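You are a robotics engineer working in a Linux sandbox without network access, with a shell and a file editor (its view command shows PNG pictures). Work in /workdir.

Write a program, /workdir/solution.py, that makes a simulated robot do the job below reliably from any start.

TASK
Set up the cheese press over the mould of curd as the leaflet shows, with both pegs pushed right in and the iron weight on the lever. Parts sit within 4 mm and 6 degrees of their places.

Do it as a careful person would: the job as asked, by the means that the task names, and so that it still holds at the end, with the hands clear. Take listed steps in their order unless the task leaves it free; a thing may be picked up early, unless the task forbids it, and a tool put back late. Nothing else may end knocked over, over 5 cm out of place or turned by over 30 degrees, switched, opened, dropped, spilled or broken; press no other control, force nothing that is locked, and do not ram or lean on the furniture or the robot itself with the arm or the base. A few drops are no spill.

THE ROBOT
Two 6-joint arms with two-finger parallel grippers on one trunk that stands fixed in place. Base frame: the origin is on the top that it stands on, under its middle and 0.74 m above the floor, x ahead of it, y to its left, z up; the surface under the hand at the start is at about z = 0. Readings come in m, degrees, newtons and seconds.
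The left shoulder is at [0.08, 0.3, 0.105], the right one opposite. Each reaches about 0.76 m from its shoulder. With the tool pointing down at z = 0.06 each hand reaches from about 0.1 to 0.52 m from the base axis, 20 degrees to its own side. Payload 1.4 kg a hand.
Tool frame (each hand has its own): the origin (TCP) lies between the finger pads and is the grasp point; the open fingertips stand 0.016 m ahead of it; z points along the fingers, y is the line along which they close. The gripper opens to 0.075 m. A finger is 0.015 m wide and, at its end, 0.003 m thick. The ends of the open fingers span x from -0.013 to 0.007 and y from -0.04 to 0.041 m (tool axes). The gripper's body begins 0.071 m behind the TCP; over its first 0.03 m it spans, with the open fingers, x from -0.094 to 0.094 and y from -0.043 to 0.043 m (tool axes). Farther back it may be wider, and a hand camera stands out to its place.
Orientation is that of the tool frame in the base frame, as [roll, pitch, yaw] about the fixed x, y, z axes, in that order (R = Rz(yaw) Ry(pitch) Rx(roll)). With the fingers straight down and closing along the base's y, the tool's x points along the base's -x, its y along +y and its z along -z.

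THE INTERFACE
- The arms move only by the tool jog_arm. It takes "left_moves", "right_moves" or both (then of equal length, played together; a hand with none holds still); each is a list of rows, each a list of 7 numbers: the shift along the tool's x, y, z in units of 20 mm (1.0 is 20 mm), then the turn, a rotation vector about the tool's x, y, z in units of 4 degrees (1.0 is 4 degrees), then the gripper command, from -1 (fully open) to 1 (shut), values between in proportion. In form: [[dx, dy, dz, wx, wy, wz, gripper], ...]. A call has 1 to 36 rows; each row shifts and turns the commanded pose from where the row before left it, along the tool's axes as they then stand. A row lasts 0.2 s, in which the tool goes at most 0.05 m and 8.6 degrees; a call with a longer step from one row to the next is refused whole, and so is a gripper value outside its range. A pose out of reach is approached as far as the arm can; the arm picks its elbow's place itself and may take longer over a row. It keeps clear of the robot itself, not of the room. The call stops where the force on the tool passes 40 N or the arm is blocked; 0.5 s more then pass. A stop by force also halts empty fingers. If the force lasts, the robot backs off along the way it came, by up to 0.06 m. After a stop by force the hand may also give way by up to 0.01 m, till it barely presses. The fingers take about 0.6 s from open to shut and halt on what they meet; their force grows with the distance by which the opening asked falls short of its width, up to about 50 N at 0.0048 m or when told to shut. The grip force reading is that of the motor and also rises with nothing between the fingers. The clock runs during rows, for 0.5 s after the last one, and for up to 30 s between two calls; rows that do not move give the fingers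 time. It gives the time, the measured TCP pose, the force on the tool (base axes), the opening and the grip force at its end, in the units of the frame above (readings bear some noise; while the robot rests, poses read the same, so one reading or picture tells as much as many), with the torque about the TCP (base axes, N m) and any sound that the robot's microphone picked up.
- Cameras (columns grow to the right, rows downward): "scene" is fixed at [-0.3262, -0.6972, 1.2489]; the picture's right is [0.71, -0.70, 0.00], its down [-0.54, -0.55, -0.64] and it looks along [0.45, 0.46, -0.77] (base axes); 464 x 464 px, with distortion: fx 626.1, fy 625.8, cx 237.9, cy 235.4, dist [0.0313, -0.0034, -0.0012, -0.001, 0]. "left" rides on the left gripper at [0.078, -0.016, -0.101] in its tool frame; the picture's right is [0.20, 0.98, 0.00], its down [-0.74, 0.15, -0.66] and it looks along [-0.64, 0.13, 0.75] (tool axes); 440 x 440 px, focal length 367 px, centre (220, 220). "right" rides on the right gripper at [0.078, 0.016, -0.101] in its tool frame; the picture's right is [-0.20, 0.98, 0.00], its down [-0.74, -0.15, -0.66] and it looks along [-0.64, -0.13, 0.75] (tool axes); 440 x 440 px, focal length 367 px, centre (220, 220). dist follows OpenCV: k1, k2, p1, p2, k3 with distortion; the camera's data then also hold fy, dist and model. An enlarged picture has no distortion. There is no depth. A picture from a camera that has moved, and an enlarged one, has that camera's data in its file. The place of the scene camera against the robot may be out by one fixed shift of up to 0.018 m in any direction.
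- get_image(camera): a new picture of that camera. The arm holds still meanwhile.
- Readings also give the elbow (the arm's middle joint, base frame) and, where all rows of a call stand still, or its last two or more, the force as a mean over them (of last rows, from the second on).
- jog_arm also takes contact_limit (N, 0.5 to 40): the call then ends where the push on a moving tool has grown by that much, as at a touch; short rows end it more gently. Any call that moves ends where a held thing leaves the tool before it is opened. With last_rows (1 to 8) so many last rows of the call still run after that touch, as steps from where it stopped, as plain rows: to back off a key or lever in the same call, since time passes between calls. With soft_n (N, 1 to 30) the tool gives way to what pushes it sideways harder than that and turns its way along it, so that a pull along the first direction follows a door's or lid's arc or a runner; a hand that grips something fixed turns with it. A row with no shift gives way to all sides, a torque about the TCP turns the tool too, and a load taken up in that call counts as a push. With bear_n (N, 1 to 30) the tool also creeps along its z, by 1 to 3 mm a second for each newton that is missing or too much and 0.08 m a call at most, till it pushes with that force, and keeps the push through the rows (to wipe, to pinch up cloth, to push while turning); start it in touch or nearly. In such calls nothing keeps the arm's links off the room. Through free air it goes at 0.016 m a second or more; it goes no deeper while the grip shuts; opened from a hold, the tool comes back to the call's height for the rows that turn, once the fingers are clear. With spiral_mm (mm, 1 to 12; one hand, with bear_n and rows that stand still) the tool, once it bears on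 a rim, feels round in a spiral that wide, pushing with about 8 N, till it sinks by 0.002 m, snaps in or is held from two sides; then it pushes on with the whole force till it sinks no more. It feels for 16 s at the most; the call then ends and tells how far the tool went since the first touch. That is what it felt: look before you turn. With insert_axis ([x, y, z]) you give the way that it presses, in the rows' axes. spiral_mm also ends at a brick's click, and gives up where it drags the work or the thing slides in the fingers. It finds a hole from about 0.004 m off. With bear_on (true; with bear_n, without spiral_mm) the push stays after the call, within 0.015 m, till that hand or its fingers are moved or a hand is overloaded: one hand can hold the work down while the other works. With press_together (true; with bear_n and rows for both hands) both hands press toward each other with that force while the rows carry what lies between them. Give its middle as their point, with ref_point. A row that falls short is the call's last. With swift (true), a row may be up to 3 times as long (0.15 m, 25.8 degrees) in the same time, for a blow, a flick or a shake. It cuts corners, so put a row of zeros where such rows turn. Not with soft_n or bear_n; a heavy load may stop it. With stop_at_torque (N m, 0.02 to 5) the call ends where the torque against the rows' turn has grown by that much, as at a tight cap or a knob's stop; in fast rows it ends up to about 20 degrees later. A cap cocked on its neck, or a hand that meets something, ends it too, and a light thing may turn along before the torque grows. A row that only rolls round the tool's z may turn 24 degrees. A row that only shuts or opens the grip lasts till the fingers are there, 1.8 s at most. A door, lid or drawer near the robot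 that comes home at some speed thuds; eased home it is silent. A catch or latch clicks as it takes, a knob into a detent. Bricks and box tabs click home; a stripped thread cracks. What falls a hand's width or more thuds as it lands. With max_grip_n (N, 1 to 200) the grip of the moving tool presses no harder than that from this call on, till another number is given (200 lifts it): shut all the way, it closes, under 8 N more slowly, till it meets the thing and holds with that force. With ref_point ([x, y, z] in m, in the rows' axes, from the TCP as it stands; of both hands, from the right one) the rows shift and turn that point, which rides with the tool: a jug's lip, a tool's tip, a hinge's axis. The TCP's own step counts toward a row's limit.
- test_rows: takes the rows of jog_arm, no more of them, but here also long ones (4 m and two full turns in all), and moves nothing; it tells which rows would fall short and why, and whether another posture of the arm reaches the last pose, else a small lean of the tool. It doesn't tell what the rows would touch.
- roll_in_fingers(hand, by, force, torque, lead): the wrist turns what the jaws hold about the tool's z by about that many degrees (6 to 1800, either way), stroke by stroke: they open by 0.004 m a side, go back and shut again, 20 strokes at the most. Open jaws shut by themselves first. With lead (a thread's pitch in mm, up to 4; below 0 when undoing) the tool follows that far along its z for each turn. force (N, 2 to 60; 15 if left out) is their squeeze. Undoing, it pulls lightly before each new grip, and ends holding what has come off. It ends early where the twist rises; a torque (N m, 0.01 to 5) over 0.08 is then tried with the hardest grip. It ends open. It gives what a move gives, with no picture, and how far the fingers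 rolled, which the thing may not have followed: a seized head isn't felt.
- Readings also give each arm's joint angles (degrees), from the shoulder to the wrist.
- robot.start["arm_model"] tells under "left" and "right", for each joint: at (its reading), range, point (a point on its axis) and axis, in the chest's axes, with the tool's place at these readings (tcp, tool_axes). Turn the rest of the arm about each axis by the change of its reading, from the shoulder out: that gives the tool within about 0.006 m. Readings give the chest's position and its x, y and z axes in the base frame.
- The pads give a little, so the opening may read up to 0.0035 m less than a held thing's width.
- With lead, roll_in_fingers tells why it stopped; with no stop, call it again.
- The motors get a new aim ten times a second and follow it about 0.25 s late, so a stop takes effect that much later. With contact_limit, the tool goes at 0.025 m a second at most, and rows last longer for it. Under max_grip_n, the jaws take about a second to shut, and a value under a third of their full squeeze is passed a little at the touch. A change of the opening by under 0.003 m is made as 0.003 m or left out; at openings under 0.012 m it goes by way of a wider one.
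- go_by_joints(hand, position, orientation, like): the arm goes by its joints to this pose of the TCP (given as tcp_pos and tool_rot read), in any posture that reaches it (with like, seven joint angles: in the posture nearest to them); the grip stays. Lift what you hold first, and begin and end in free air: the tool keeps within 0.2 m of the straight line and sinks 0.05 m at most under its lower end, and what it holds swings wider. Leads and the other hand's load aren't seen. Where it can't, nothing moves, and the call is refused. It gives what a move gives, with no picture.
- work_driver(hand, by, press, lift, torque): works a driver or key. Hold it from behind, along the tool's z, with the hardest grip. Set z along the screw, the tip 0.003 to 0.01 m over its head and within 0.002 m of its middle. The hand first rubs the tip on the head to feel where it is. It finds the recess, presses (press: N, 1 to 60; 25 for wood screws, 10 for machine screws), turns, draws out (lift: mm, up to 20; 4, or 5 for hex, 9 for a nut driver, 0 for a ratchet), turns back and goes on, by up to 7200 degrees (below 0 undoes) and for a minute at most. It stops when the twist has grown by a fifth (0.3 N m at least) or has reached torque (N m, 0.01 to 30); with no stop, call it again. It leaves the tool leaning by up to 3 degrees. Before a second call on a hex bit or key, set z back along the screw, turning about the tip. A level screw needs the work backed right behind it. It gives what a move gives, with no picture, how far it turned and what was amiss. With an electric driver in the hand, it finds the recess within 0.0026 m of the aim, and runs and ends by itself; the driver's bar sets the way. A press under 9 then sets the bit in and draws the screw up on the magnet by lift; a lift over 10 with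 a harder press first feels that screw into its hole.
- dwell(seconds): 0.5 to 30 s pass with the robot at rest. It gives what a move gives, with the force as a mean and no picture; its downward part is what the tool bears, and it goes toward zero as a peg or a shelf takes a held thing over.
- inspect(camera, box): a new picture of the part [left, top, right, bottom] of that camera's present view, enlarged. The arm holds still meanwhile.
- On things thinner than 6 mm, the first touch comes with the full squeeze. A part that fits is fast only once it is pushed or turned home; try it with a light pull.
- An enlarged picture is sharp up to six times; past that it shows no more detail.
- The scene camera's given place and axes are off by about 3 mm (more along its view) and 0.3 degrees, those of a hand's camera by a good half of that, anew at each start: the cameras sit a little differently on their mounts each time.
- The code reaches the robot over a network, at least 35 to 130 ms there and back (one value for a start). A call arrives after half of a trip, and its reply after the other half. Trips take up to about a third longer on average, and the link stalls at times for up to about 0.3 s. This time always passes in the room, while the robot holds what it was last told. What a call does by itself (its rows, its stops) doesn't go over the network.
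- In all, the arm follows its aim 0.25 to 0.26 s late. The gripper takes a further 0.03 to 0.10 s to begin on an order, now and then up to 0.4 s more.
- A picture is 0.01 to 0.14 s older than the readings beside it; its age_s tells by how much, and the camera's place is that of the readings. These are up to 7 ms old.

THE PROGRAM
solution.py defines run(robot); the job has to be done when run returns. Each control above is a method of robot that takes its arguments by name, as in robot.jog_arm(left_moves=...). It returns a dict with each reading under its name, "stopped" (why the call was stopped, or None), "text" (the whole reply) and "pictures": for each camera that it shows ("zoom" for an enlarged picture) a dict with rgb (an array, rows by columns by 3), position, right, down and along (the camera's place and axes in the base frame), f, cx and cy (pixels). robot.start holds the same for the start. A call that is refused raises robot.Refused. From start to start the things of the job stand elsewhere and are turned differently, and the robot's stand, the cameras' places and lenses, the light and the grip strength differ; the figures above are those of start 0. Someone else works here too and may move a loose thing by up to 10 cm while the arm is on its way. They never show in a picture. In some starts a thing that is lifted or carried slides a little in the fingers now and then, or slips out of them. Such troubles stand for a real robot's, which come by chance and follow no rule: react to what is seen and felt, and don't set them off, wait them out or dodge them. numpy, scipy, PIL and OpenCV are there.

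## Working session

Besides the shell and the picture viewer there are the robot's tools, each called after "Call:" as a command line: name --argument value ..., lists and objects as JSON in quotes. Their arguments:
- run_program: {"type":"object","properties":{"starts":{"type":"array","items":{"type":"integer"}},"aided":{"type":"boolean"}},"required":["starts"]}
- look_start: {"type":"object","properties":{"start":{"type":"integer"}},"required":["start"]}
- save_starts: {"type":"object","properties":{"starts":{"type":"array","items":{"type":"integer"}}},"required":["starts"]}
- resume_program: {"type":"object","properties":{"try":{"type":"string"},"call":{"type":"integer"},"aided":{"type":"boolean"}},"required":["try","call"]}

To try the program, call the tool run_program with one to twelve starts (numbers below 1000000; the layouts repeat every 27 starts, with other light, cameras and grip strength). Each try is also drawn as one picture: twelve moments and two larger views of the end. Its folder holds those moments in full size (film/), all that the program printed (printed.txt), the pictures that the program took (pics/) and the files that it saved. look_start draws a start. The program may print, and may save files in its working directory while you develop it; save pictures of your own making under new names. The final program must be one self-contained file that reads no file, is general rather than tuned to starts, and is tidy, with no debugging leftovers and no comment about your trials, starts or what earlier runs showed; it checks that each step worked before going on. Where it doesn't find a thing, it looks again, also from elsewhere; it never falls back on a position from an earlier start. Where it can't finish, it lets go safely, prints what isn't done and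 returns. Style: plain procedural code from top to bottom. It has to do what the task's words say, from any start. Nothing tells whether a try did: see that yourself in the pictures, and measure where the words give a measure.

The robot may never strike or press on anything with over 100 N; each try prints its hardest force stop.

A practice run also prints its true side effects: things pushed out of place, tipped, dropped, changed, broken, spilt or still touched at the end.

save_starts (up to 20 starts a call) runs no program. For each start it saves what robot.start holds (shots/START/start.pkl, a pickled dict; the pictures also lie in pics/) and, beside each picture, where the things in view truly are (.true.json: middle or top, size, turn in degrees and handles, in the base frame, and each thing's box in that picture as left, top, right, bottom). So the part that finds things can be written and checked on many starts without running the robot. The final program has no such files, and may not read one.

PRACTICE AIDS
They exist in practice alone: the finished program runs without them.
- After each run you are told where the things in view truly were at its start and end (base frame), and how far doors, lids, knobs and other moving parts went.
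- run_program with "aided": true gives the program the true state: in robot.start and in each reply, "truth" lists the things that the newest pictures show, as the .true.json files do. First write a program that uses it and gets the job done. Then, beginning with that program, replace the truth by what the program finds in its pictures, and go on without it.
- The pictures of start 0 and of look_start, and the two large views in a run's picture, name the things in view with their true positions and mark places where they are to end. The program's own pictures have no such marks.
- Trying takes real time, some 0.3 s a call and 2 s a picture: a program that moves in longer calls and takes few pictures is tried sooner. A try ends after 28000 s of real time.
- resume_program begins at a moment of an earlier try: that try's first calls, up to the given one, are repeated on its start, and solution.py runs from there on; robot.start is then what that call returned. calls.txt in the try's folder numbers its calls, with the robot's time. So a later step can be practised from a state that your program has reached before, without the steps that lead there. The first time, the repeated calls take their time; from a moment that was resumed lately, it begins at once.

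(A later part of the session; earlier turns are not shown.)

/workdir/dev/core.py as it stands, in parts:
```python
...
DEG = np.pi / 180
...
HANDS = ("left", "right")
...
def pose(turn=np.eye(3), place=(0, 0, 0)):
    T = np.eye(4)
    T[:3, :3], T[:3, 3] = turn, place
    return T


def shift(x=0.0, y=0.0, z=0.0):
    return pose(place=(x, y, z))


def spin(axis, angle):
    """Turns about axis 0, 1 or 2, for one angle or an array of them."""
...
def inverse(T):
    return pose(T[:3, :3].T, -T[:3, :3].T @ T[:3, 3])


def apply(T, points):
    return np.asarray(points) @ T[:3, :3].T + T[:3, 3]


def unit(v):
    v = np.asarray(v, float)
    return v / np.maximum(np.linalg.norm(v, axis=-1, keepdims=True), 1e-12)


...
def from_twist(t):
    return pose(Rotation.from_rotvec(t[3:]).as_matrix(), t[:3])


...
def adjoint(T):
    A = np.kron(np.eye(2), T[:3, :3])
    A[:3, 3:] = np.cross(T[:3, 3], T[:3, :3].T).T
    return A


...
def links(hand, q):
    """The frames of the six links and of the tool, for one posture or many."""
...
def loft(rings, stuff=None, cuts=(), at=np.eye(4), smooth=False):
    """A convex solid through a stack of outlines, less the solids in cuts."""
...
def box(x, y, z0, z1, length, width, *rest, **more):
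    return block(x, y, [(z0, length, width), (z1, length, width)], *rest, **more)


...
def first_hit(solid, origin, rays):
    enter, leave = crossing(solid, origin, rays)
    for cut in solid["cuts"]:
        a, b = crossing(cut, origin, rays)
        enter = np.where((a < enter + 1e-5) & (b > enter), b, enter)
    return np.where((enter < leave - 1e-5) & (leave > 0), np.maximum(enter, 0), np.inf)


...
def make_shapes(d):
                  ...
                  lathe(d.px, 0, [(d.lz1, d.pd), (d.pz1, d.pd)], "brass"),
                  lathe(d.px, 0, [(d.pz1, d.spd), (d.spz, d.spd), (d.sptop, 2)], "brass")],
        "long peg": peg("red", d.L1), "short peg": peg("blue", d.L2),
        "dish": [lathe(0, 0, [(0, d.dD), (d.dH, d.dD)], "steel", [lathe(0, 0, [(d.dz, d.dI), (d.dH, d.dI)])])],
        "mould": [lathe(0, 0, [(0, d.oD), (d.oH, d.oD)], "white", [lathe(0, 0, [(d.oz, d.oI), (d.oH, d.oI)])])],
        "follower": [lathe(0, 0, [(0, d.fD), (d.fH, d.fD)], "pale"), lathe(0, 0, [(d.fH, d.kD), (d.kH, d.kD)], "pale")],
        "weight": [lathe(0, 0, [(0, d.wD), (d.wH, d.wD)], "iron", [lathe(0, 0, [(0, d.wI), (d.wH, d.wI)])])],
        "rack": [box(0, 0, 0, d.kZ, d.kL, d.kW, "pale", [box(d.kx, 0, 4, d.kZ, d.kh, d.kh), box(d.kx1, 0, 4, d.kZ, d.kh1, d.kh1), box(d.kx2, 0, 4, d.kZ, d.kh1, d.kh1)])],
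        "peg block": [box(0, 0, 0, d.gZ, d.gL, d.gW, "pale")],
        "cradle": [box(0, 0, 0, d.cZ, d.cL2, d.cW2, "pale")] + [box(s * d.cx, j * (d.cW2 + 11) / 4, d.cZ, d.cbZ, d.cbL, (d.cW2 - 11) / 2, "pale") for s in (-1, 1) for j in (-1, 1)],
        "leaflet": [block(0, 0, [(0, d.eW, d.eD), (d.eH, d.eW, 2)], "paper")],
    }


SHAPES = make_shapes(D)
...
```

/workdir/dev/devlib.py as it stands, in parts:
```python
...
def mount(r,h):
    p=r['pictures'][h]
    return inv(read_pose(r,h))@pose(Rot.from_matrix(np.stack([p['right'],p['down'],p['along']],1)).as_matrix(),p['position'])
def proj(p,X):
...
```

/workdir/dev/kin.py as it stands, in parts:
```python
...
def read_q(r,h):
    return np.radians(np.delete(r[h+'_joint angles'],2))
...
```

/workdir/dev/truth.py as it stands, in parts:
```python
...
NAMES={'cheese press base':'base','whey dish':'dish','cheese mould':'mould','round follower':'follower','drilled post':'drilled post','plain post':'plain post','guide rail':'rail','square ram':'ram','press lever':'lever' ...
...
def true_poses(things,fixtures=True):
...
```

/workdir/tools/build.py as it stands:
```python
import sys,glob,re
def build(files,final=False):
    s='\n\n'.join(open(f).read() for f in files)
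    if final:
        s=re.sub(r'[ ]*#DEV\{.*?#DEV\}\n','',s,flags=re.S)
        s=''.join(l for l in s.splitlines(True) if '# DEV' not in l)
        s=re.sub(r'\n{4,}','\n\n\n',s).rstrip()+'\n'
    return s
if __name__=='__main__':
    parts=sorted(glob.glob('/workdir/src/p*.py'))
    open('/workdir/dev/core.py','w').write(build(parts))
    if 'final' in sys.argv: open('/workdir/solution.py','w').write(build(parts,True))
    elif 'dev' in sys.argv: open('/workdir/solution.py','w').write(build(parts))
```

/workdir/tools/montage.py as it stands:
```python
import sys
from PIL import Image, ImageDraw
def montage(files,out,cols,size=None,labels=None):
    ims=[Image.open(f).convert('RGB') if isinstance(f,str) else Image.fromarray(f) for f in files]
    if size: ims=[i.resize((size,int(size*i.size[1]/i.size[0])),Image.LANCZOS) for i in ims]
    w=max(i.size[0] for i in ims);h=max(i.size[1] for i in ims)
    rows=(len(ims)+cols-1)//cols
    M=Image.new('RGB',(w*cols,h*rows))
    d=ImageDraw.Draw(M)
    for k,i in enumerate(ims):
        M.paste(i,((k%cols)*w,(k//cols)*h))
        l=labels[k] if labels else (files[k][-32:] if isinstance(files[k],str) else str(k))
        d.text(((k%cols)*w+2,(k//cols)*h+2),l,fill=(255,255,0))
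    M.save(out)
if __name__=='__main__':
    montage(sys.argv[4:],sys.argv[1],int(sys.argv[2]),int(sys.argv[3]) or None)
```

Call:
run_program --starts '[22,18,45]' --aided true

```text
start 22: the program ran to its end; ended at 578 s after 326 calls; force stops 0; side effects: none; picture: runs/008_start22/film.png
truly, at the start (base frame, m): cheese press base middle [0.304, 0.287, 0.027], turned -91.0 degrees; whey dish middle [0.114, 0.445, 0.009], turned 161.0 degrees; cheese mould middle [0.45, 0.491, 0.036], turned -117.0 degrees; round follower middle [0.105, 0.619, 0.019], turned 89.0 degrees; drilled post middle [0.226, 0.042, 0.119], turned -50.0 degrees; plain post middle [0.577, 0.034, 0.119], turned 58.0 degrees; guide rail middle [0.169, -0.11, 0.008], turned 142.0 degrees; square ram middle [0.458, -0.15, 0.047], turned -90.0 degrees; press lever middle [0.488, 0.25, 0.038], turned -90.0 degrees; iron weight middle [0.477, 0.614, 0.017], turned -8.0 degrees; long peg middle [0.332, 0.0, 0.03], turned -90.0 degrees; leaflet middle [0.644, 0.496, 0.133], turned -89.0 degrees
truly, at the end (base frame, m): cheese press base middle [0.304, 0.287, 0.027], turned -91.0 degrees; whey dish middle [0.114, 0.445, 0.009], turned 161.0 degrees; cheese mould middle [0.45, 0.491, 0.036], turned -117.0 degrees; round follower middle [0.079, 0.704, 0.019], turned 87.0 degrees; drilled post middle [0.226, 0.042, 0.119], turned -50.0 degrees; plain post middle [0.577, 0.034, 0.119], turned 58.0 degrees; guide rail middle [0.169, -0.11, 0.008], turned 142.0 degrees; square ram middle [0.458, -0.15, 0.047], turned -90.0 degrees; press lever middle [0.488, 0.25, 0.038], turned -90.0 degrees; iron weight middle [0.477, 0.614, 0.017], turned -8.0 degrees;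 leaflet middle [0.644, 0.496, 0.133], turned -89.0 degrees
.02 87.77 79.26 31.07 61.56] [ 0.19 -0.52 -0.47  0.24  0.73  0.24]
right 4 3.2 [ 48.34 -51.86 150.1    4.41  67.7   46.41] [-0.24  0.26 -0.8   0.69 -0.5   0.49]
right 2 3.3 [ 74.11 -25.06 139.43  27.59 101.31   4.17] [-0.51 -0.64  0.77 -0.49 -0.81  0.13]
right 9 3.0 [ 37.31  -0.87 110.22  60.64  58.58 -79.95] [ 0.39 -0.53 -0.22  0.26  0.42  0.55]
right 9 3.4 [ 23.76   2.31 124.14  49.16  33.24  17.31] [ 0.34 -0.31 -0.14  0.14  0.86 -0.01]
right 6 2.5 [ 43.15 -20.88 138.75  28.49  59.9  -13.45] [-0.15  0.28 -0.15  0.01 -0.3   0.35]
right 7 2.5 [ 28.22  21.47  64.93  57.75  81.17 -30.1 ] [ 0.18 -0.77  1.17 -0.95 -0.37  0.4 ]
right 6 3.8 [ 65.78  44.11  48.53  65.38 147.88  94.74] [ 0.02 -0.41  0.27  0.02 -0.78 -0.24]
right 2 1.8 [ 48.61  27.95  70.7   24.16 137.51  48.27] [ 0.59  0.95 -0.9   1.64  0.59  0.83]
right 9 6.2 [  11.92   27.2    97.25  -20.25   26.77 -100.83] [ 0.38 -0.6  -0.15  0.25  0.63  0.53]
right 6 6.2 [ 15.56  34.41  51.45  50.27  48.69 105.59] [-0.36 -0.51  1.05 -0.77 -0.79 -0.59]
right 11 3.4 [ 34.36  16.95 105.17   8.7   90.91  94.43] [-0.26 -0.55 -0.27  0.2  -0.51  0.37]
right 8 3.7 [ 39.6   35.22  63.11  53.46 100.89   7.15] [ 0.1  -0.72  0.69 -0.46  0.51  0.65]
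right 7 5.4 [ 83.71 -32.63 131.8   70.33 107.17 -65.93] [-0.11  0.33 -0.4  -0.63  0.83  0.23]
right 7 5.9 [ 56.   -11.53 113.69  76.42  87.24 111.06] [ 0.4  -0.37 -0.09 -0.32  0.36 -0.16]
right 8 4.0 [ 95.   -31.44 126.11  77.02 109.57  63.43] [-0.2   0.04 -0.21  0.18 -0.37  0.37]
right 6 4.4 [ 21.51  -3.54 116.18  79.86  62.02 112.14] [ 0.29 -0.36  0.12 -0.56  0.38 -0.04]
right 2 5.7 [ 45.84  15.41  88.75  68.41  90.93 -97.7 ] [-0.14 -0.51  0.95  0.09 -0.53  0.4 ]
right 7 4.5 [ 51.73 -36.73 147.32  22.84  97.49  34.47] [ 0.37  0.43 -0.32  0.16 -0.09 -0.07]
right 2 2.6 [ 11.62 -11.74 126.82  44.83  50.68 -72.86] [ 0.58 -0.46  1.38 -1.23  0.82  0.66]
right 2 4.3 [ 23.33  -7.19 120.87  39.96  61.27  73.73] [ 0.17 -0.31  0.93  0.14 -0.27 -0.23]
right 2 2.6 [ 25.47 -11.92 127.82  21.72  86.2   60.95] [-0.17  0.72 -0.42  0.18 -0.5   0.55]
right 9 4.7 [-13.43  37.03  83.16  76.65  23.01 101.71] [ 0.33 -0.83  1.34 -0.95  0.69 -0.21]
right 2 4.9 [-16.93  30.12  94.25  82.18  26.99 -56.46] [ 0.43  0.38  0.45 -0.98 -0.69  0.76]
right 7 2.9 [ -9.84  12.82 121.68  15.82  29.71  58.77] [ 0.34 -0.32 -0.38  0.38  0.49  0.33]
right 7 3.6 [ 45.27  22.88  83.69  69.65 136.65  95.3 ] [ 0.03 -0.48  0.01 -0.15 -0.75  0.2 ]
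right 2 3.1 [-20. -35.  95.  45.  90.   0.] [ 1.1 -0.3  0.4  0.1  1.3  0.6]

start 18: the program ran to its end; ended at 383 s after 156 calls; force stops 0; side effects: none; picture: runs/008_start18/film.png
truly, at the start (base frame, m): cheese press base middle [0.372, -0.057, 0.027], turned -92.0 degrees; whey dish middle [0.162, -0.013, 0.009], turned -31.0 degrees; cheese mould middle [0.321, 0.2, 0.036], turned -39.0 degrees; round follower middle [0.175, 0.22, 0.019], turned -4.0 degrees; drilled post middle [0.634, -0.323, 0.119], turned 4.0 degrees; plain post middle [0.656, -0.228, 0.119], turned -65.0 degrees; guide rail middle [0.249, -0.554, 0.008], turned -168.0 degrees; square ram middle [0.458, -0.45, 0.047], turned -90.0 degrees; press lever middle [0.488, -0.05, 0.038], turned -90.0 degrees; iron weight middle [0.331, 0.419, 0.017], turned -176.0 degrees; long peg middle [0.332, -0.3, 0.03], turned -90.0 degrees; leaflet middle [0.664, 0.238, 0.133], turned -88.0 degrees
truly, at the end (base frame, m): cheese press base middle [0.372, -0.057, 0.027], turned -92.0 degrees; whey dish middle [0.162, -0.013, 0.009], turned -31.0 degrees; cheese mould middle [0.321, 0.2, 0.036], turned -39.0 degrees; round follower middle [0.175, 0.22, 0.019], turned -4.0 degrees; drilled post middle [0.634, -0.323, 0.119], turned 4.0 degrees; plain post middle [0.656, -0.228, 0.119], turned -65.0 degrees; guide rail middle [0.249, -0.554, 0.008], turned -168.0 degrees; square ram middle [0.458, -0.45, 0.047], turned -90.0 degrees; press lever middle [0.488, -0.05, 0.038], turned -90.0 degrees; iron weight middle [0.331, 0.419, 0.017], turned -176.0 degrees; long peg middle [0.332, -0.3, 0.03], turned -90.0 degrees; short peg middle [0.311, -0.36, 0.031], turned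 -90.0 degrees
.87  40.24  56.61 -49.95] [ 0.16 -0.55 -0.37  0.56  0.59 -0.25]
left 2 2.5 [ 62.78  -2.08 106.48  45.19 106.77  45.34] [-0.28 -0.22  0.32 -0.39 -0.57 -0.54]
left 2 1.8 [ 29.53 -41.47 144.58  29.35  61.82  24.99] [-0.03  0.37 -0.48  0.15  0.28  0.21]
left 2 3.5 [-20. -35.  95.  45.  90.   0.] [ 0.1 -0.3  0.6 -0.7  0.   0.5]
right 2 3.1 [ 47.62  -7.28 103.15  59.87  99.94  96.07] [-0.22 -0.42 -0.45 -0.47 -0.24 -0.47]
right 7 4.9 [ -11.53  -48.51  131.36   67.67   55.1  -104.58] [ 0.33  0.11 -0.36 -0.67  0.4   0.48]
right 2 5.0 [  80.78   20.9    94.87   80.95  145.21 -101.87] [-0.18 -0.7   0.53 -0.25 -0.81 -0.23]
right 9 12.3 [-49.01 -14.71 145.79  75.78  19.14 111.12] [ 0.01  0.01 -0.19  0.42  0.46 -0.62]
right 2 7.3 [ 35.34   4.87  82.91  79.83  85.76 -15.66] [-0.04 -0.47  0.59 -0.33 -0.26  0.56]
right 2 2.5 [ 79.59 -39.15 151.9   29.05 134.58  47.03] [ 0.01  0.35 -0.4   0.35 -0.38 -0.23]
right 7 5.6 [ 87.68 -39.35 145.57  49.1  146.45 -73.77] [ 0.02  0.15 -0.77  0.1  -0.35  0.57]
right 8 6.9 [ -5.68 -45.28 157.22  25.49  36.08  60.07] [-0.22 -0.42 -0.92  1.31 -0.28  0.23]
right 2 3.0 [ -0.99   6.23 101.17  68.24  42.45 102.96] [-0.11 -0.93  0.83 -0.54 -0.45 -0.06]
right 2 4.4 [  12.89    7.64   85.51   79.67   65.66 -107.59] [-0.09 -0.44  0.49 -0.37 -0.26  0.59]
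right 2 6.0 [-10.35  -1.71 114.76  69.47  32.88  32.11] [ 0.25  0.41 -0.56  0.53  0.82 -0.71]
right 2 6.9 [  62.02  -15.72  111.05   61.42  120.77 -110.21] [-0.12  0.42  0.25  0.58 -0.47  0.51]
right 2 3.6 [ 67.3   -5.64  95.47  77.93 114.57  37.34] [ 0.1  -0.66  0.63 -0.43  0.63 -0.14]
right 2 3.6 [ 37.46 -54.41 148.1   32.03  86.68 109.61] [ 0.14  0.21 -0.7   0.57  0.12 -0.61]
right 2 3.9 [ 35.05 -25.56 122.13  51.34  87.97 -60.73] [ 0.45 -0.34  0.57 -0.44  0.13  0.43]
right 2 3.8 [ 13.05 -37.16 100.51  77.63  61.18 101.75] [ 0.45  0.06  0.09 -0.23  0.52 -0.15]
right 2 6.9 [ 82.16  10.67 107.86  71.41 144.76 -49.58] [-0.16 -0.37 -0.36  0.49 -0.36  0.58]
right 2 7.3 [ 28.52  10.41  77.04  78.96  77.43 108.41] [ 0.28  0.29  0.46 -0.06  0.37 -0.61]
right 2 3.3 [-11.78  -1.67 113.65  75.14  39.51 -54.73] [ 0.58  0.17 -0.45  0.36  0.79  0.83]
right 7 3.1 [ 80.77 -68.24 149.7   47.15 125.11 108.71] [ 0.93  0.64 -0.9   0.75  0.59  0.39]
right 2 2.1 [ 28.04 -31.   131.    41.93  75.56  33.75] [ 0.26 -0.3   0.4   0.47  0.24  0.35]
right 7 6.5 [  54.82  -56.45  144.15   43.74  113.09 -109.  ] [ 0.98  0.05 -0.55  0.56  0.51  0.7 ]
right 2 5.7 [-20. -35.  95.  45.  90.   0.] [ 0.6 -0.2  0.1  0.1  0.6 -0.2]

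start 45: the program ran to its end; ended at 347 s after 154 calls; force stops 0; side effects: none; picture: runs/008_start45/film.png
truly, at the start (base frame, m): cheese press base middle [0.372, -0.057, 0.027], turned -92.0 degrees; whey dish middle [0.162, -0.013, 0.009], turned -31.0 degrees; cheese mould middle [0.321, 0.2, 0.036], turned -39.0 degrees; round follower middle [0.175, 0.22, 0.019], turned -4.0 degrees; drilled post middle [0.634, -0.323, 0.119], turned 4.0 degrees; plain post middle [0.656, -0.228, 0.119], turned -65.0 degrees; guide rail middle [0.249, -0.554, 0.008], turned -168.0 degrees; square ram middle [0.458, -0.45, 0.047], turned -90.0 degrees; press lever middle [0.488, -0.05, 0.038], turned -90.0 degrees; iron weight middle [0.331, 0.419, 0.017], turned -176.0 degrees; long peg middle [0.332, -0.3, 0.03], turned -90.0 degrees; short peg middle [0.311, -0.36, 0.031], turned -90.0 degrees; leaflet middle [0.664, 0.238, 0.133], turned -88.0 degrees
truly, at the end (base frame, m): cheese press base middle [0.372, -0.057, 0.027], turned -92.0 degrees; whey dish middle [0.162, -0.013, 0.009], turned -31.0 degrees; cheese mould middle [0.321, 0.2, 0.036], turned -39.0 degrees; round follower middle [0.175, 0.22, 0.019], turned -4.0 degrees; drilled post middle [0.634, -0.323, 0.119], turned 4.0 degrees; plain post middle [0.656, -0.228, 0.119], turned -65.0 degrees; guide rail middle [0.249, -0.554, 0.008], turned -168.0 degrees; square ram middle [0.458, -0.45, 0.047], turned -90.0 degrees; press lever middle [0.488, -0.05, 0.038], turned -90.0 degrees; iron weight middle [0.331, 0.419, 0.017], turned -176.0 degrees; long peg middle [0.332, -0.3, 0.03], turned -90.0 degrees; short peg middle [0.311, -0.36, 0.031], turned -90.0 degrees
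 2 1.9 [  36.14  -18.53  128.67   27.97   76.08 -104.21] [ 0.66  0.43  1.13 -0.37  0.62  0.81]
left 2 3.4 [ 82.62 -36.75 153.39  16.48 126.9   30.39] [-0.62 -0.15 -0.19  0.22 -1.2  -0.89]
left 2 2.6 [29.15 -1.78 85.84 74.53 60.87 41.68] [ 0.45 -0.32  0.76 -0.63  0.73 -0.08]
left 2 2.9 [-20. -35.  95.  45.  90.   0.] [ 0.5 -0.3  0.   0.9  0.1  0.4]
right 2 3.8 [ 60.08  -7.8  108.42  61.03 115.14 -17.87] [ 0.12 -0.6  -0.12 -0.53 -0.34  0.67]
right 2 6.4 [-18.5   11.12 106.81  77.14  27.86  98.14] [ 0.4  -0.52  0.29 -0.64  0.64  0.16]
right 8 6.4 [-26.14 -19.51 131.77  71.9   37.82 -98.06] [ 0.14  0.11 -0.47  0.2  -0.42  0.16]
right 9 4.9 [ 25.23 -58.96 161.45  18.58  72.81  82.46] [ 0.17  0.46 -0.55  0.42  0.19  0.64]
right 2 2.2 [ 62.31   0.4   98.27  66.22 116.41  82.04] [-0.11 -0.4   0.53 -0.32 -0.41  0.06]
right 7 4.1 [ 42.16 -72.01 155.51  40.53  99.58 -91.87] [ 0.34  0.61 -0.51  0.37  1.02  0.77]
right 7 9.6 [ 93.44 -44.06 152.03  44.2  141.9   56.6 ] [-0.64  0.46  0.67 -1.2   0.4  -0.6 ]
right 5 3.8 [ 47.25   4.31  81.34  81.42 103.9  -89.38] [ 0.55 -0.71  0.86 -0.62  0.6   0.58]
right 2 5.4 [ -2.75 -12.73 123.53  55.09  39.77  23.55] [ 0.75  0.33 -0.53  0.21  0.83  0.35]
right 2 2.0 [ 17.86 -11.82  98.3   69.26  64.29  90.73] [ 0.04 -0.08  0.5  -0.56 -0.29 -0.13]
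right 7 7.9 [101.46 -51.78 150.49  64.83 154.86 -70.26] [-0.36 -0.22 -0.19 -0.53 -0.56 -0.74]
right 2 2.9 [   4.82    6.65   89.99   79.68   58.31 -106.83] [ 0.68 -0.15  0.11 -0.48  0.69  0.83]
right 2 2.2 [  9.44  -3.55 103.06  69.36  57.71 -42.36] [-0.04  0.85 -0.86  0.54  0.39 -0.24]
right 2 2.1 [ 49.42 -23.99 124.11  46.23 100.94  36.2 ] [-0.12  0.89 -0.91  0.57 -0.44 -0.2 ]
right 2 1.6 [101.3  -42.6  121.66  81.12 129.18  91.08] [-0.4   0.3   0.74 -0.92 -0.48 -0.58]
right 6 3.7 [ 82.56  11.46 103.19  75.68 139.41  17.78] [ 0.04 -0.26  0.11  0.02 -0.51  0.02]
right 2 2.5 [ 29.21 -39.33 137.77  40.95  80.44 -43.32] [ 0.99  0.43 -0.97  0.75  0.86  0.92]
right 2 3.0 [ 78.29 -16.21 108.81  76.74 133.71 -65.84] [-0.39 -0.09 -0.01 -0.44 -0.81  0.04]
right 6 8.3 [-22.07 -15.55 128.8   65.05  25.43  77.64] [ 0.57 -1.05  0.1  -0.35  0.57  0.46]
right 5 7.9 [ 43.54 -26.69 126.19  46.22  98.15 -81.34] [ 0.26  0.49 -0.69  0.48  0.05  0.54]
right 2 4.2 [ 26.26 -44.27 113.69  70.    70.77  73.9 ] [ 0.94  0.07  0.91 -1.    0.83  0.3 ]
right 2 1.4 [ -3.97 -45.09 152.86  31.55  38.85  58.03] [ 0.37 -0.41 -0.56  0.55  0.55  0.37]
right 2 3.4 [-20. -35.  95.  45.  90.   0.] [ 1.9 -0.2  0.3 -0.3  1.4  0.7]
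```

```bash
cd /workdir; ls -l --time-style=full-iso runs/008_start*/survey.pkl runs/008_start*/solution.py | cut -c30-
cat > /tmp/t.py <<'E'
import sys;sys.path.insert(0,'/workdir/dev');sys.path.insert(0,'/workdir/tools')
import pickle,numpy as np
from montage import montage
st,out=pickle.load(open('runs/008_start22/survey.pkl','rb'))
sel=[(i,o) for i,o in enumerate(out) if o[5] is not None and o[0] in sys.argv[1:]]
print([(i,o[0]) for i,o in enumerate(out) if o[5] is not None and o[0] in sys.argv[1:]])
montage([o[5]['rgb'] for i,o in sel],'v/a.png',5,380,[f'{i} {o[0]}' for i,o in sel])
E
python3 /tmp/t.py 'drilled post' 'plain post' base
```

```text
3489 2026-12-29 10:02:52.214901399 +0000 runs/008_start18/solution.py
9331 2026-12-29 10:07:14.078728797 +0000 runs/008_start18/survey.pkl
3489 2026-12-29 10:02:51.869394152 +0000 runs/008_start22/solution.py
3654 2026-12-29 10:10:04.854736000 +0000 runs/008_start22/survey.pkl
3489 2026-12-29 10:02:53.613764390 +0000 runs/008_start45/solution.py
3609 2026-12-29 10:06:56.382728051 +0000 runs/008_start45/survey.pkl
[(14, 'base'), (15, 'base'), (16, 'base'), (57, 'drilled post'), (58, 'drilled post'), (59, 'drilled post'), (60, 'drilled post'), (61, 'drilled post'), (62, 'drilled post'), (63, 'drilled post'), (64, 'drilled post'), (67, 'plain post'), (68, 'plain post'), (69, 'plain post'), (70, 'plain post'), (71, 'plain post')]
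```

View /workdir/v/a.png

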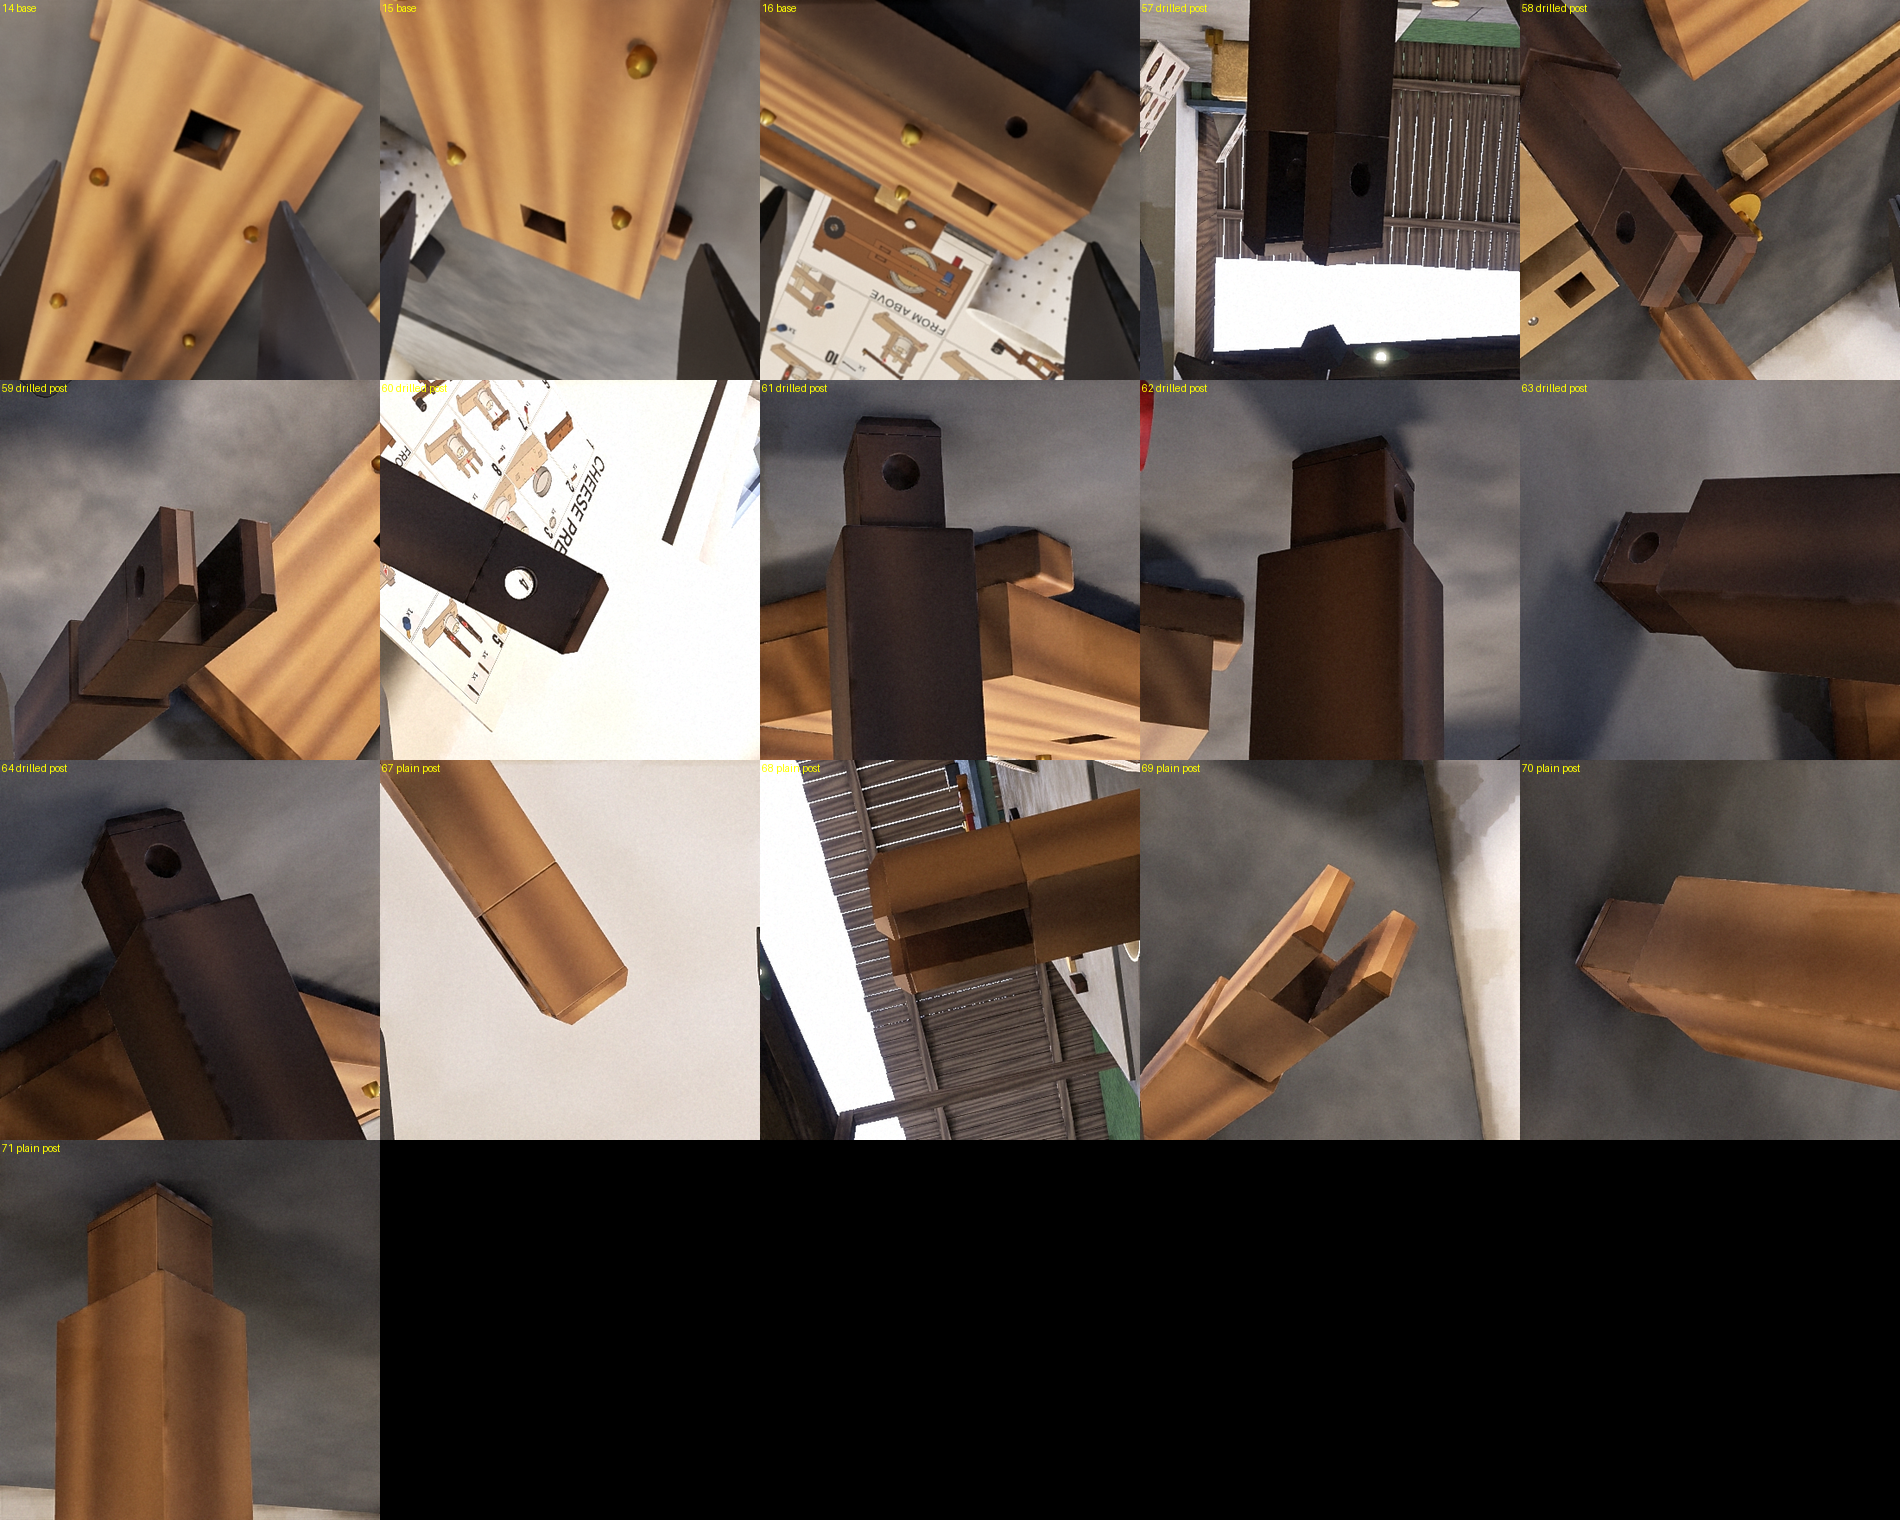

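```bash
cd /workdir; cat > src/p4_fitting.py <<'E'
# ---------------------------------------------------------------- fitting shapes to pictures

WARMTH = {"wood": 2, "dark": 2, "pale": 2, "brass": 3, "red": 2, "blue": -2}
LIGHTNESS = {"white": 1, "paper": 1, "iron": -1, "table": 0}


def all_edges(solids):
    """Rows of (start, end, normal, normal), and which of them belong to holes."""
    cuts = {id(cut): cut for solid in solids for cut in solid["cuts"]}
    edges = [solid["edges"] for solid in solids] + [cut["edges"] for cut in cuts.values()]
    hollow = np.repeat(np.arange(len(edges)) >= len(solids), [len(e) for e in edges])
    return np.vstack(edges), hollow


def make_view(picture):
    rgb = picture["rgb"].astype(np.float32)
    log = np.log(cv2.GaussianBlur(rgb, (0, 0), 0.8) + 12)
    return {"rgb": cv2.GaussianBlur(rgb, (0, 0), 0.6), "f": picture["f"], "size": len(rgb),
            "centre": np.array([picture["cx"], picture["cy"]]) - 0.5, "maps": {},
            "tones": np.dstack([log.mean(2), log[..., 0] - log[..., 2], log[..., 0] - log[..., 1]])}


def pixels(view, points):
    return points[..., :2] / np.maximum(points[..., 2:], 1e-3) * view["f"] + view["centre"]


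def rays_through(view, uv):
    return np.c_[(uv - view["centre"]) / view["f"], np.ones(len(uv))]


def in_frame(view, uv, border=3):
    return ((uv > border) & (uv < view["size"] - 1 - border)).all(-1)


def cast(scenery, rays):
    """Depth, stuff and name of what each ray from the camera meets first."""
    depth = np.full(len(rays), 9.0)
    stuff = np.full(len(rays), "", object)
    owner = np.full(len(rays), "", object)
    ways = unit(rays)
    for name, solids, T in scenery:
        back = inverse(T)
        for solid in solids:
            middle = apply(T, solid["middle"])
            aside = middle @ middle - np.maximum(ways @ middle, 0) ** 2
            near = np.flatnonzero(aside < solid["half"] @ solid["half"])
            if len(near):
                t = first_hit(solid, back[:3, 3], rays[near] @ T[:3, :3])
                hit = t < depth[near]
                depth[near[hit]], stuff[near[hit]], owner[near[hit]] = t[hit], solid["stuff"], name
    return depth, stuff, owner


def edge_marks(view, name, T, others, count, anywhere=False):
    """Points on the edges of a part that the camera can see, with the contrast due there."""
    edges, hollow = EDGES[name]
    sight = inverse(T)[:3, 3] - edges[:, :2].mean(1)
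    facing = np.einsum("ijk,ik->ij", edges[:, 2:], sight) > 0
    sharp = (edges[:, 2] * edges[:, 3]).sum(1) < 0.9
    use = np.where(hollow, sharp, (facing[:, 0] != facing[:, 1]) | (sharp & facing[:, 0]))
    ends = apply(T, edges[:, :2])
    use &= ends[..., 2].max(1) > 0.03
    length = use * view["f"] / np.maximum(ends[..., 2].mean(1), 0.05) * np.linalg.norm(
        np.cross(ends[:, 1] - ends[:, 0], unit(ends.mean(1))), axis=1)
    total = np.r_[0, np.cumsum(length)]
    stations = np.arange(0.7, total[-1], 1.5)
    index = np.searchsorted(total, stations) - 1
    share = (stations - total[index]) / length[index]
    X = ends[index, 0] + share[:, None] * (ends[index, 1] - ends[index, 0])
    keep = np.flatnonzero((X[:, 2] > 0.03) & (anywhere | in_frame(view, pixels(view, X))))
    keep = keep[::len(keep) // (2 * count) + 1]
    index, share, X = index[keep], share[keep], X[keep]
    uv = pixels(view, X)
    tangent = unit(pixels(view, X + 1e-4 * unit(ends[index, 1] - ends[index, 0])) - uv)
    normal = tangent[:, ::-1] * [1, -1]
    rays = rays_through(view, np.vstack([uv - normal, uv, uv + normal]))
    depth, stuff, owner = (a.reshape(3, -1) for a in cast(others + [(name, SHAPES[name], T)], rays))
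    bend = abs(X[:, 2] / depth[0] + X[:, 2] / depth[2] - 2) * view["f"]
    mine = owner[::2] == name
    seen = (depth[1] > X[:, 2] - 0.001) & mine.any(0) & (bend > 0.05)
    seen &= (mine | (depth[::2] > X[:, 2] - 0.004)).all(0)
    warm = np.array([WARMTH.get(b, 0) - WARMTH.get(a, 0) for a, b in stuff[::2].T])
    light = np.array([LIGHTNESS.get(b, np.nan) - LIGHTNESS.get(a, np.nan) for a, b in stuff[::2].T])
    kind = np.where(abs(warm) > 1, 1, np.where(abs(light) > 0, 2, 0))
    flip = np.where(kind == 1, warm < 0, (kind == 2) & (light < 0))
    marks = {"X": X, "normal": np.where(flip[:, None], -normal, normal), "kind": kind,
             "outline": mine[0] != mine[1], "index": index, "share": share}
    return {key: value[seen] for key, value in marks.items()}


def edge_maps(view, blur):
    """Edge directions as complex pictures: any edge, toward warm, toward light."""
    if 0 not in view["maps"]:
        tones = view["tones"]
        g = (cv2.Sobel(tones, -1, 1, 0) + 1j * cv2.Sobel(tones, -1, 0, 1)) / 8
        power = abs(g[..., 0]) ** 2 + 0.5 * abs(g[..., 1]) ** 2
        maps = [(g[..., 0] ** 2 + 0.5 * g[..., 1] ** 2) / (power + 0.035 ** 2),
                g[..., 1] / np.hypot(abs(g[..., 1]), 0.07),
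                g[..., 0] / np.hypot(abs(g[..., 0]), 0.07)]
        view["maps"][0] = np.array(maps, np.complex64)
    if blur not in view["maps"]:
        maps = view["maps"][0].view(np.float32).reshape(3, view["size"], -1, 2)
        maps = np.array([cv2.GaussianBlur(m, (0, 0), blur) for m in maps]).view(np.complex64)[..., 0]
        maps *= np.hypot(1, 0.7 * blur)
        maps[:, [0, -1]] = maps[:, :, [0, -1]] = 0
        view["maps"][blur] = maps
    return view["maps"][blur]


def edge_support(view, marks, uv, blur):
    """How well the picture's edges agree with marks that fall at uv (sets, marks, 2)."""
    way = marks["normal"] @ [1, -1j]
    way = np.where(marks["kind"] == 0, way ** 2 * np.where(marks["outline"], 1, 0.6), way)
    u, v = np.moveaxis(np.clip(uv + 0.5, 0, view["size"] - 1).astype(int), -1, 0)
    return np.minimum((edge_maps(view, blur)[marks["kind"], v, u] * way).real, 1).mean(-1)


def pixel_motion(view, T, X):
    """How the pixels of points X move with a small twist of the part at T."""
    local = apply(inverse(T), X)
    motion = np.concatenate([np.broadcast_to(np.eye(3), (len(X), 3, 3)),
                             np.cross(np.eye(3), local[:, None])], 1) @ T[:3, :3].T
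    slope = X[:, None, :2] / X[:, None, 2:]
    return (motion[..., :2] - slope * motion[..., 2:]) * view["f"] / X[:, None, 2:]


def coarse_twists(view, marks, T, root, rng):
    """The likeliest twists (in units of root's columns) that lay the marks on edges."""
    motion = np.einsum("nik,ij->jnk", pixel_motion(view, T, marks["X"]), root).reshape(6, -1)
    basis, reach, _ = np.linalg.svd(motion, full_matrices=False)
    reach = reach / np.sqrt(len(marks["X"]))
    uv = pixels(view, marks["X"])
    blurs = [b for b in (12, 8, 5, 3, 2, 1.2) if b < max(reach[0] / 2.5, 1.3)][-5:]
    z = rng.normal(size=(2500 if len(blurs) > 1 else 500, 6)) * np.where(reach > blurs[0] / 2, 1.3, 0)
    z[0] = 0
    for step, blur in enumerate(np.repeat(blurs, 2)):
        moved = uv + (z @ basis.T @ motion).reshape(len(z), -1, 2)
        score = edge_support(view, marks, moved, blur) - 0.006 * (z ** 2).sum(1)
        order = np.argsort(-score)[:40]
        best = z[order]
        jitter = np.minimum(0.6, (0.8 if step % 2 else 1.2) * blur / np.maximum(reach, 1e-6))
        z = np.vstack([best, best[(rng.random(600) ** 2 * 40).astype(int)]
                       + rng.normal(size=(600, 6)) * jitter * rng.random((600, 1))])
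    apart = np.linalg.norm((best - best[0]) * reach, axis=1) > 3
    return np.vstack([best[:1], best[apart][:1]]) @ basis.T


def edge_offsets(view, marks, span):
    """The offsets and strengths of the picture's edges across each mark."""
    steps = np.arange(-span - 2, span + 2.1, 0.5)
    normal = marks["normal"][:, None, None]
    uv = (pixels(view, marks["X"])[:, None, None] + steps[:, None, None] * normal
          + np.array([-1.3, 0, 1.3])[:, None] * normal[..., ::-1] * [1, -1]).astype(np.float32)
    rgb, tones = (cv2.remap(view[key], uv.reshape(len(uv), -1, 2), None, cv2.INTER_CUBIC,
                            borderMode=cv2.BORDER_REPLICATE).reshape(len(uv), -1, 3, 3).mean(2)
                  for key in ("rgb", "tones"))
    slope = np.linalg.norm(rgb[:, 2:] - rgb[:, :-2], axis=2)
    before, here, after = slope[:, 2:-4], slope[:, 3:-3], slope[:, 4:-2]
    peak = (here >= before) & (here > after)
    offset = steps[4:-4] + 0.25 * (after - before) / np.maximum(2 * here - before - after, 1e-6)
    step = tones[:, 7:-1] - tones[:, 1:-7]
    plain = np.hypot(step[..., 0], 0.7 * step[..., 1])
    kind = marks["kind"][:, None]
    size = np.where(kind == 1, np.maximum(step[..., 1] + 0.25 * abs(step[..., 0]), 0),
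                    np.where(kind == 2, np.maximum(step[..., 0], 0), plain))
    strength = size ** 2 / (size ** 2 + np.where(kind == 0, 0.09, 0.16) ** 2)
    return np.where(peak, offset, 0), strength * peak


def settle(view, name, prior, root, z, others):
    """Refines a twist from the prior pose till the part's edges lie on the picture's."""
    for span, widths in ((5, (2.5, 1.8, 1.3)), (3, (1.2, 0.9, 0.8))):
        T = prior @ from_twist(root @ z)
        marks = edge_marks(view, name, T, others, 260)
        if len(marks["X"]) < 12:
            return None
        offset, strength = edge_offsets(view, marks, span)
        rows = np.einsum("nik,nk->ni", pixel_motion(view, T, marks["X"]), marks["normal"])
        A, start = rows @ root, z
        noise = np.hypot(0.35, 0.00015 * view["f"] / marks["X"][:, 2])
        noise *= np.sqrt(max(len(A) / 25, 1))
        for width in np.repeat(widths, 2):
            miss = offset - (A @ (z - start))[:, None]
            match = strength / (1 + (miss / width) ** 2) ** 2
            found = offset[np.arange(len(A)), match.argmax(1)]
            match = match.max(1)
            weight = match * np.where(marks["outline"], 1, 0.7) / noise ** 2
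            z = np.linalg.solve(A.T * weight @ A + np.eye(6), A.T * weight @ (found + A @ start))
    worth = np.where(marks["outline"], 1, 0.4)
    return {"pose": prior @ from_twist(root @ z), "surprise": np.linalg.norm(z),
            "quality": match @ worth / worth.sum(), "count": match.sum(),
            "marks": marks, "found": found, "weight": weight, "about": T, "match": match,  # DEV
            "rows": rows * np.sqrt(weight)[:, None],
            "values": (found + A @ start) * np.sqrt(weight)}


def fit_part(view, name, prior, spread, others, rng):
    """Fits a part near its prior pose in the camera's frame; None if too little shows."""
    values, vectors = np.linalg.eigh(spread)
    root = vectors * np.sqrt(np.maximum(values, 1e-14))
    marks = edge_marks(view, name, prior, others, 110)
    if len(marks["X"]) < 12:
        return None
    fits = [settle(view, name, prior, root, z, others)
            for z in coarse_twists(view, marks, prior, root, rng)]
    return max((f for f in fits if f), key=lambda f: f["quality"] - 0.004 * f["surprise"] ** 2,
               default=None)


def finger_solids(opening):
    levels = [(-61, -96, 24), (-47, -96, 24), (-38, -62, 19), (-15, -33, 9), (17, -6, 4)]
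    rings = [[(x, -0.5, z), (8, -0.5, z), (8, y, z), (x, y, z)] for z, x, y in levels]
    return [loft(rings[k:k + 2], "robot", at=shift(y=side * opening / 2 + min(side, 0) * 0.0)
                 @ np.eye(4)) if side > 0 else
            loft([[(x, -y, z) for x, y, z in ring[::-1]] for ring in rings[k:k + 2]], "robot",
                 at=shift(y=-opening / 2))
            for side in (1, -1) for k in range(4)]


HAND_SOLIDS = [box(-43, 0, -84, -56, 106, 126, "robot"), box(-44, 0, -200, -84, 64, 64, "robot")]
LINK_SOLIDS = {0: [box(10, 0, -105, 45, 100, 90, "robot")], 1: [box(0, 0, 0, 305, 85, 95, "robot")],
               2: [box(-55, 0, -35, 285, 85, 85, "robot")], 3: [box(-30, 0, -30, 112, 140, 85, "robot")]}
STALK = [box(45, 0, -128, -94, 120, 60, "robot")]
TRUNK = [box(0, 0, 0, 110, 110, 110, "robot"),
         box(0, 0, 60, 590, 60, 60, "robot", at=spin(1, -0.29)),
         box(-120, 0, 540, 800, 170, 150, "robot")]
TABLE = [box(330, 0, -30, -0.3, 900, 2000, "table")]
EDGES = {name: all_edges(solids) for name, solids in SHAPES.items()}
E
python3 tools/build.py
cat > dev/dims.py <<'E'
import sys;sys.path.insert(0,'/workdir/dev');sys.path.insert(0,'/workdir/tools')
import core
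from truth import *
import devlib as dl,pickle,glob,time,os
from montage import montage
np.set_printoptions(precision=2,suppress=True,linewidth=160)
def cam_pose(p): return pose(Rotation.from_matrix(np.stack([p['right'],p['down'],p['along']],1)).as_matrix(),p['position'])
def robot_scenery(r,own=None,C=None,mounts=None):
    S=[('trunk',TRUNK,np.eye(4)),('table',TABLE,np.eye(4))]
    for h in HANDS:
        F=links(h,dl.read_q(r,h));T=F[-1] if h!=own else C@inverse(mounts[h])
        S+=[('robot',LINK_SOLIDS[k],F[k]) for k in LINK_SOLIDS if h!=own]
        S.append(('robot',HAND_SOLIDS+finger_solids(r[h+'_grip_width'])+(STALK if h!=own else []),T))
    return S
def scenery(P,name,C,r,own=None,mounts=None):
    return [(n,s,inverse(C)@T) for n,s,T in robot_scenery(r,own,C,mounts)+[(n,core.SHAPES[n],T) for n,T in P.items() if n!=name]]
def draw(p,name,T,others,fit=None,k=2):
    v=make_view(p);im=cv2.resize((255*(p['rgb']/255.)**0.75).astype(np.uint8),None,fx=k,fy=k,interpolation=cv2.INTER_CUBIC)
    m=edge_marks(v,name,T,others,600)
    if len(m['X']):
        o,s=edge_offsets(v,m,3);good=(s/(1+(o/.8)**2)**2).max(1)
        for u,g in zip(pixels(v,m['X']),good):
            cv2.circle(im,tuple(int(x) for x in (u+.5)*k),1,(0,255,0) if g>.4 else (255,0,255),-1)
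    return im
def set_dims(d):
    core.SHAPES.update(make_shapes(d));core.EDGES.update({n:all_edges(s) for n,s in core.SHAPES.items()})
def load():
    items=[]
    for f in sorted(glob.glob('/workdir/runs/006_start*/zooms.pkl')):
        T,out=pickle.load(open(f,'rb'));s=f.split('start')[1].split('/')[0];r=pickle.load(open(f'/workdir/shots/{s}/start.pkl','rb'))
        P=true_poses(list(T.values()))
        for n,p in out:
            n=NAMES[n]
            for m in {'short peg':['peg block','short peg','long peg'],'ram':['rack','ram'],'lever':['lever','cradle']}.get(n,[n]):
                items.append(dict(name=m,p=p,P=P,r=r,own=None,tag='s'+s,M=None))
    for s in (22,):
        st,out=pickle.load(open(f'/workdir/runs/008_start{s}/survey.pkl','rb'));P=true_poses(st['truth']);M={h:dl.mount(st,h) for h in HANDS}
        if 'short peg' not in P: P['short peg']=shift(-0.0,-0.06,0)@P['long peg']
        for i,(n,h,r,q,p,z) in enumerate(out):
            for m in {'peg block':['peg block','short peg','long peg'],'lever':['lever','cradle']}.get(n,[n]):
                items.append(dict(name=m,p=z or p,full=p,P=P,r=r,own=h,tag=f'h{i}',M=M))
    return items
def prior(it):
    C=cam_pose(it['p']);T=it['P'][it['name']]
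    A=adjoint(inverse(T)@C@(inverse(it['M'][it['own']]) if it['own'] else np.eye(4)))
    S=A@np.diag(np.r_[[.006]*3,[2.5*DEG]*3]**2 if it['own'] else np.r_[[.01]*3,[.3*DEG]*3]**2)@A.T+np.diag(np.r_[[.002]*3,[.5*DEG]*3]**2)
    return inverse(C)@T,S
def others_for(it,T):
    C=it['P'][it['name']]@inverse(T)
    return scenery(it['P'],it['name'],C,it['r'],it['own'],it['M'])
E
cat > /tmp/t.py <<'E'
import sys;sys.path.insert(0,'/workdir/dev')
from dims import *
items=[i for i in load() if i['name'] in sys.argv[1:] and not i['own']];ims=[];lab=[]
rng=np.random.default_rng(0)
for it in items:
    T,S=prior(it);t=time.time();v=make_view(it['p']);f=fit_part(v,it['name'],T,S,others_for(it,T),rng)
    if f is None or it['tag'] not in ('s9','s15'): continue
    ims.append(draw(it['p'],it['name'],f['pose'],others_for(it,f['pose'])));lab.append(f"{it['tag']} {f['quality']:.2f} {f['surprise']:.1f} {time.time()-t:.2f}s")
montage(ims,'v/a.png',2,None,lab)
E
python3 /tmp/t.py base 'plain post'
```

```text
(no output)
```

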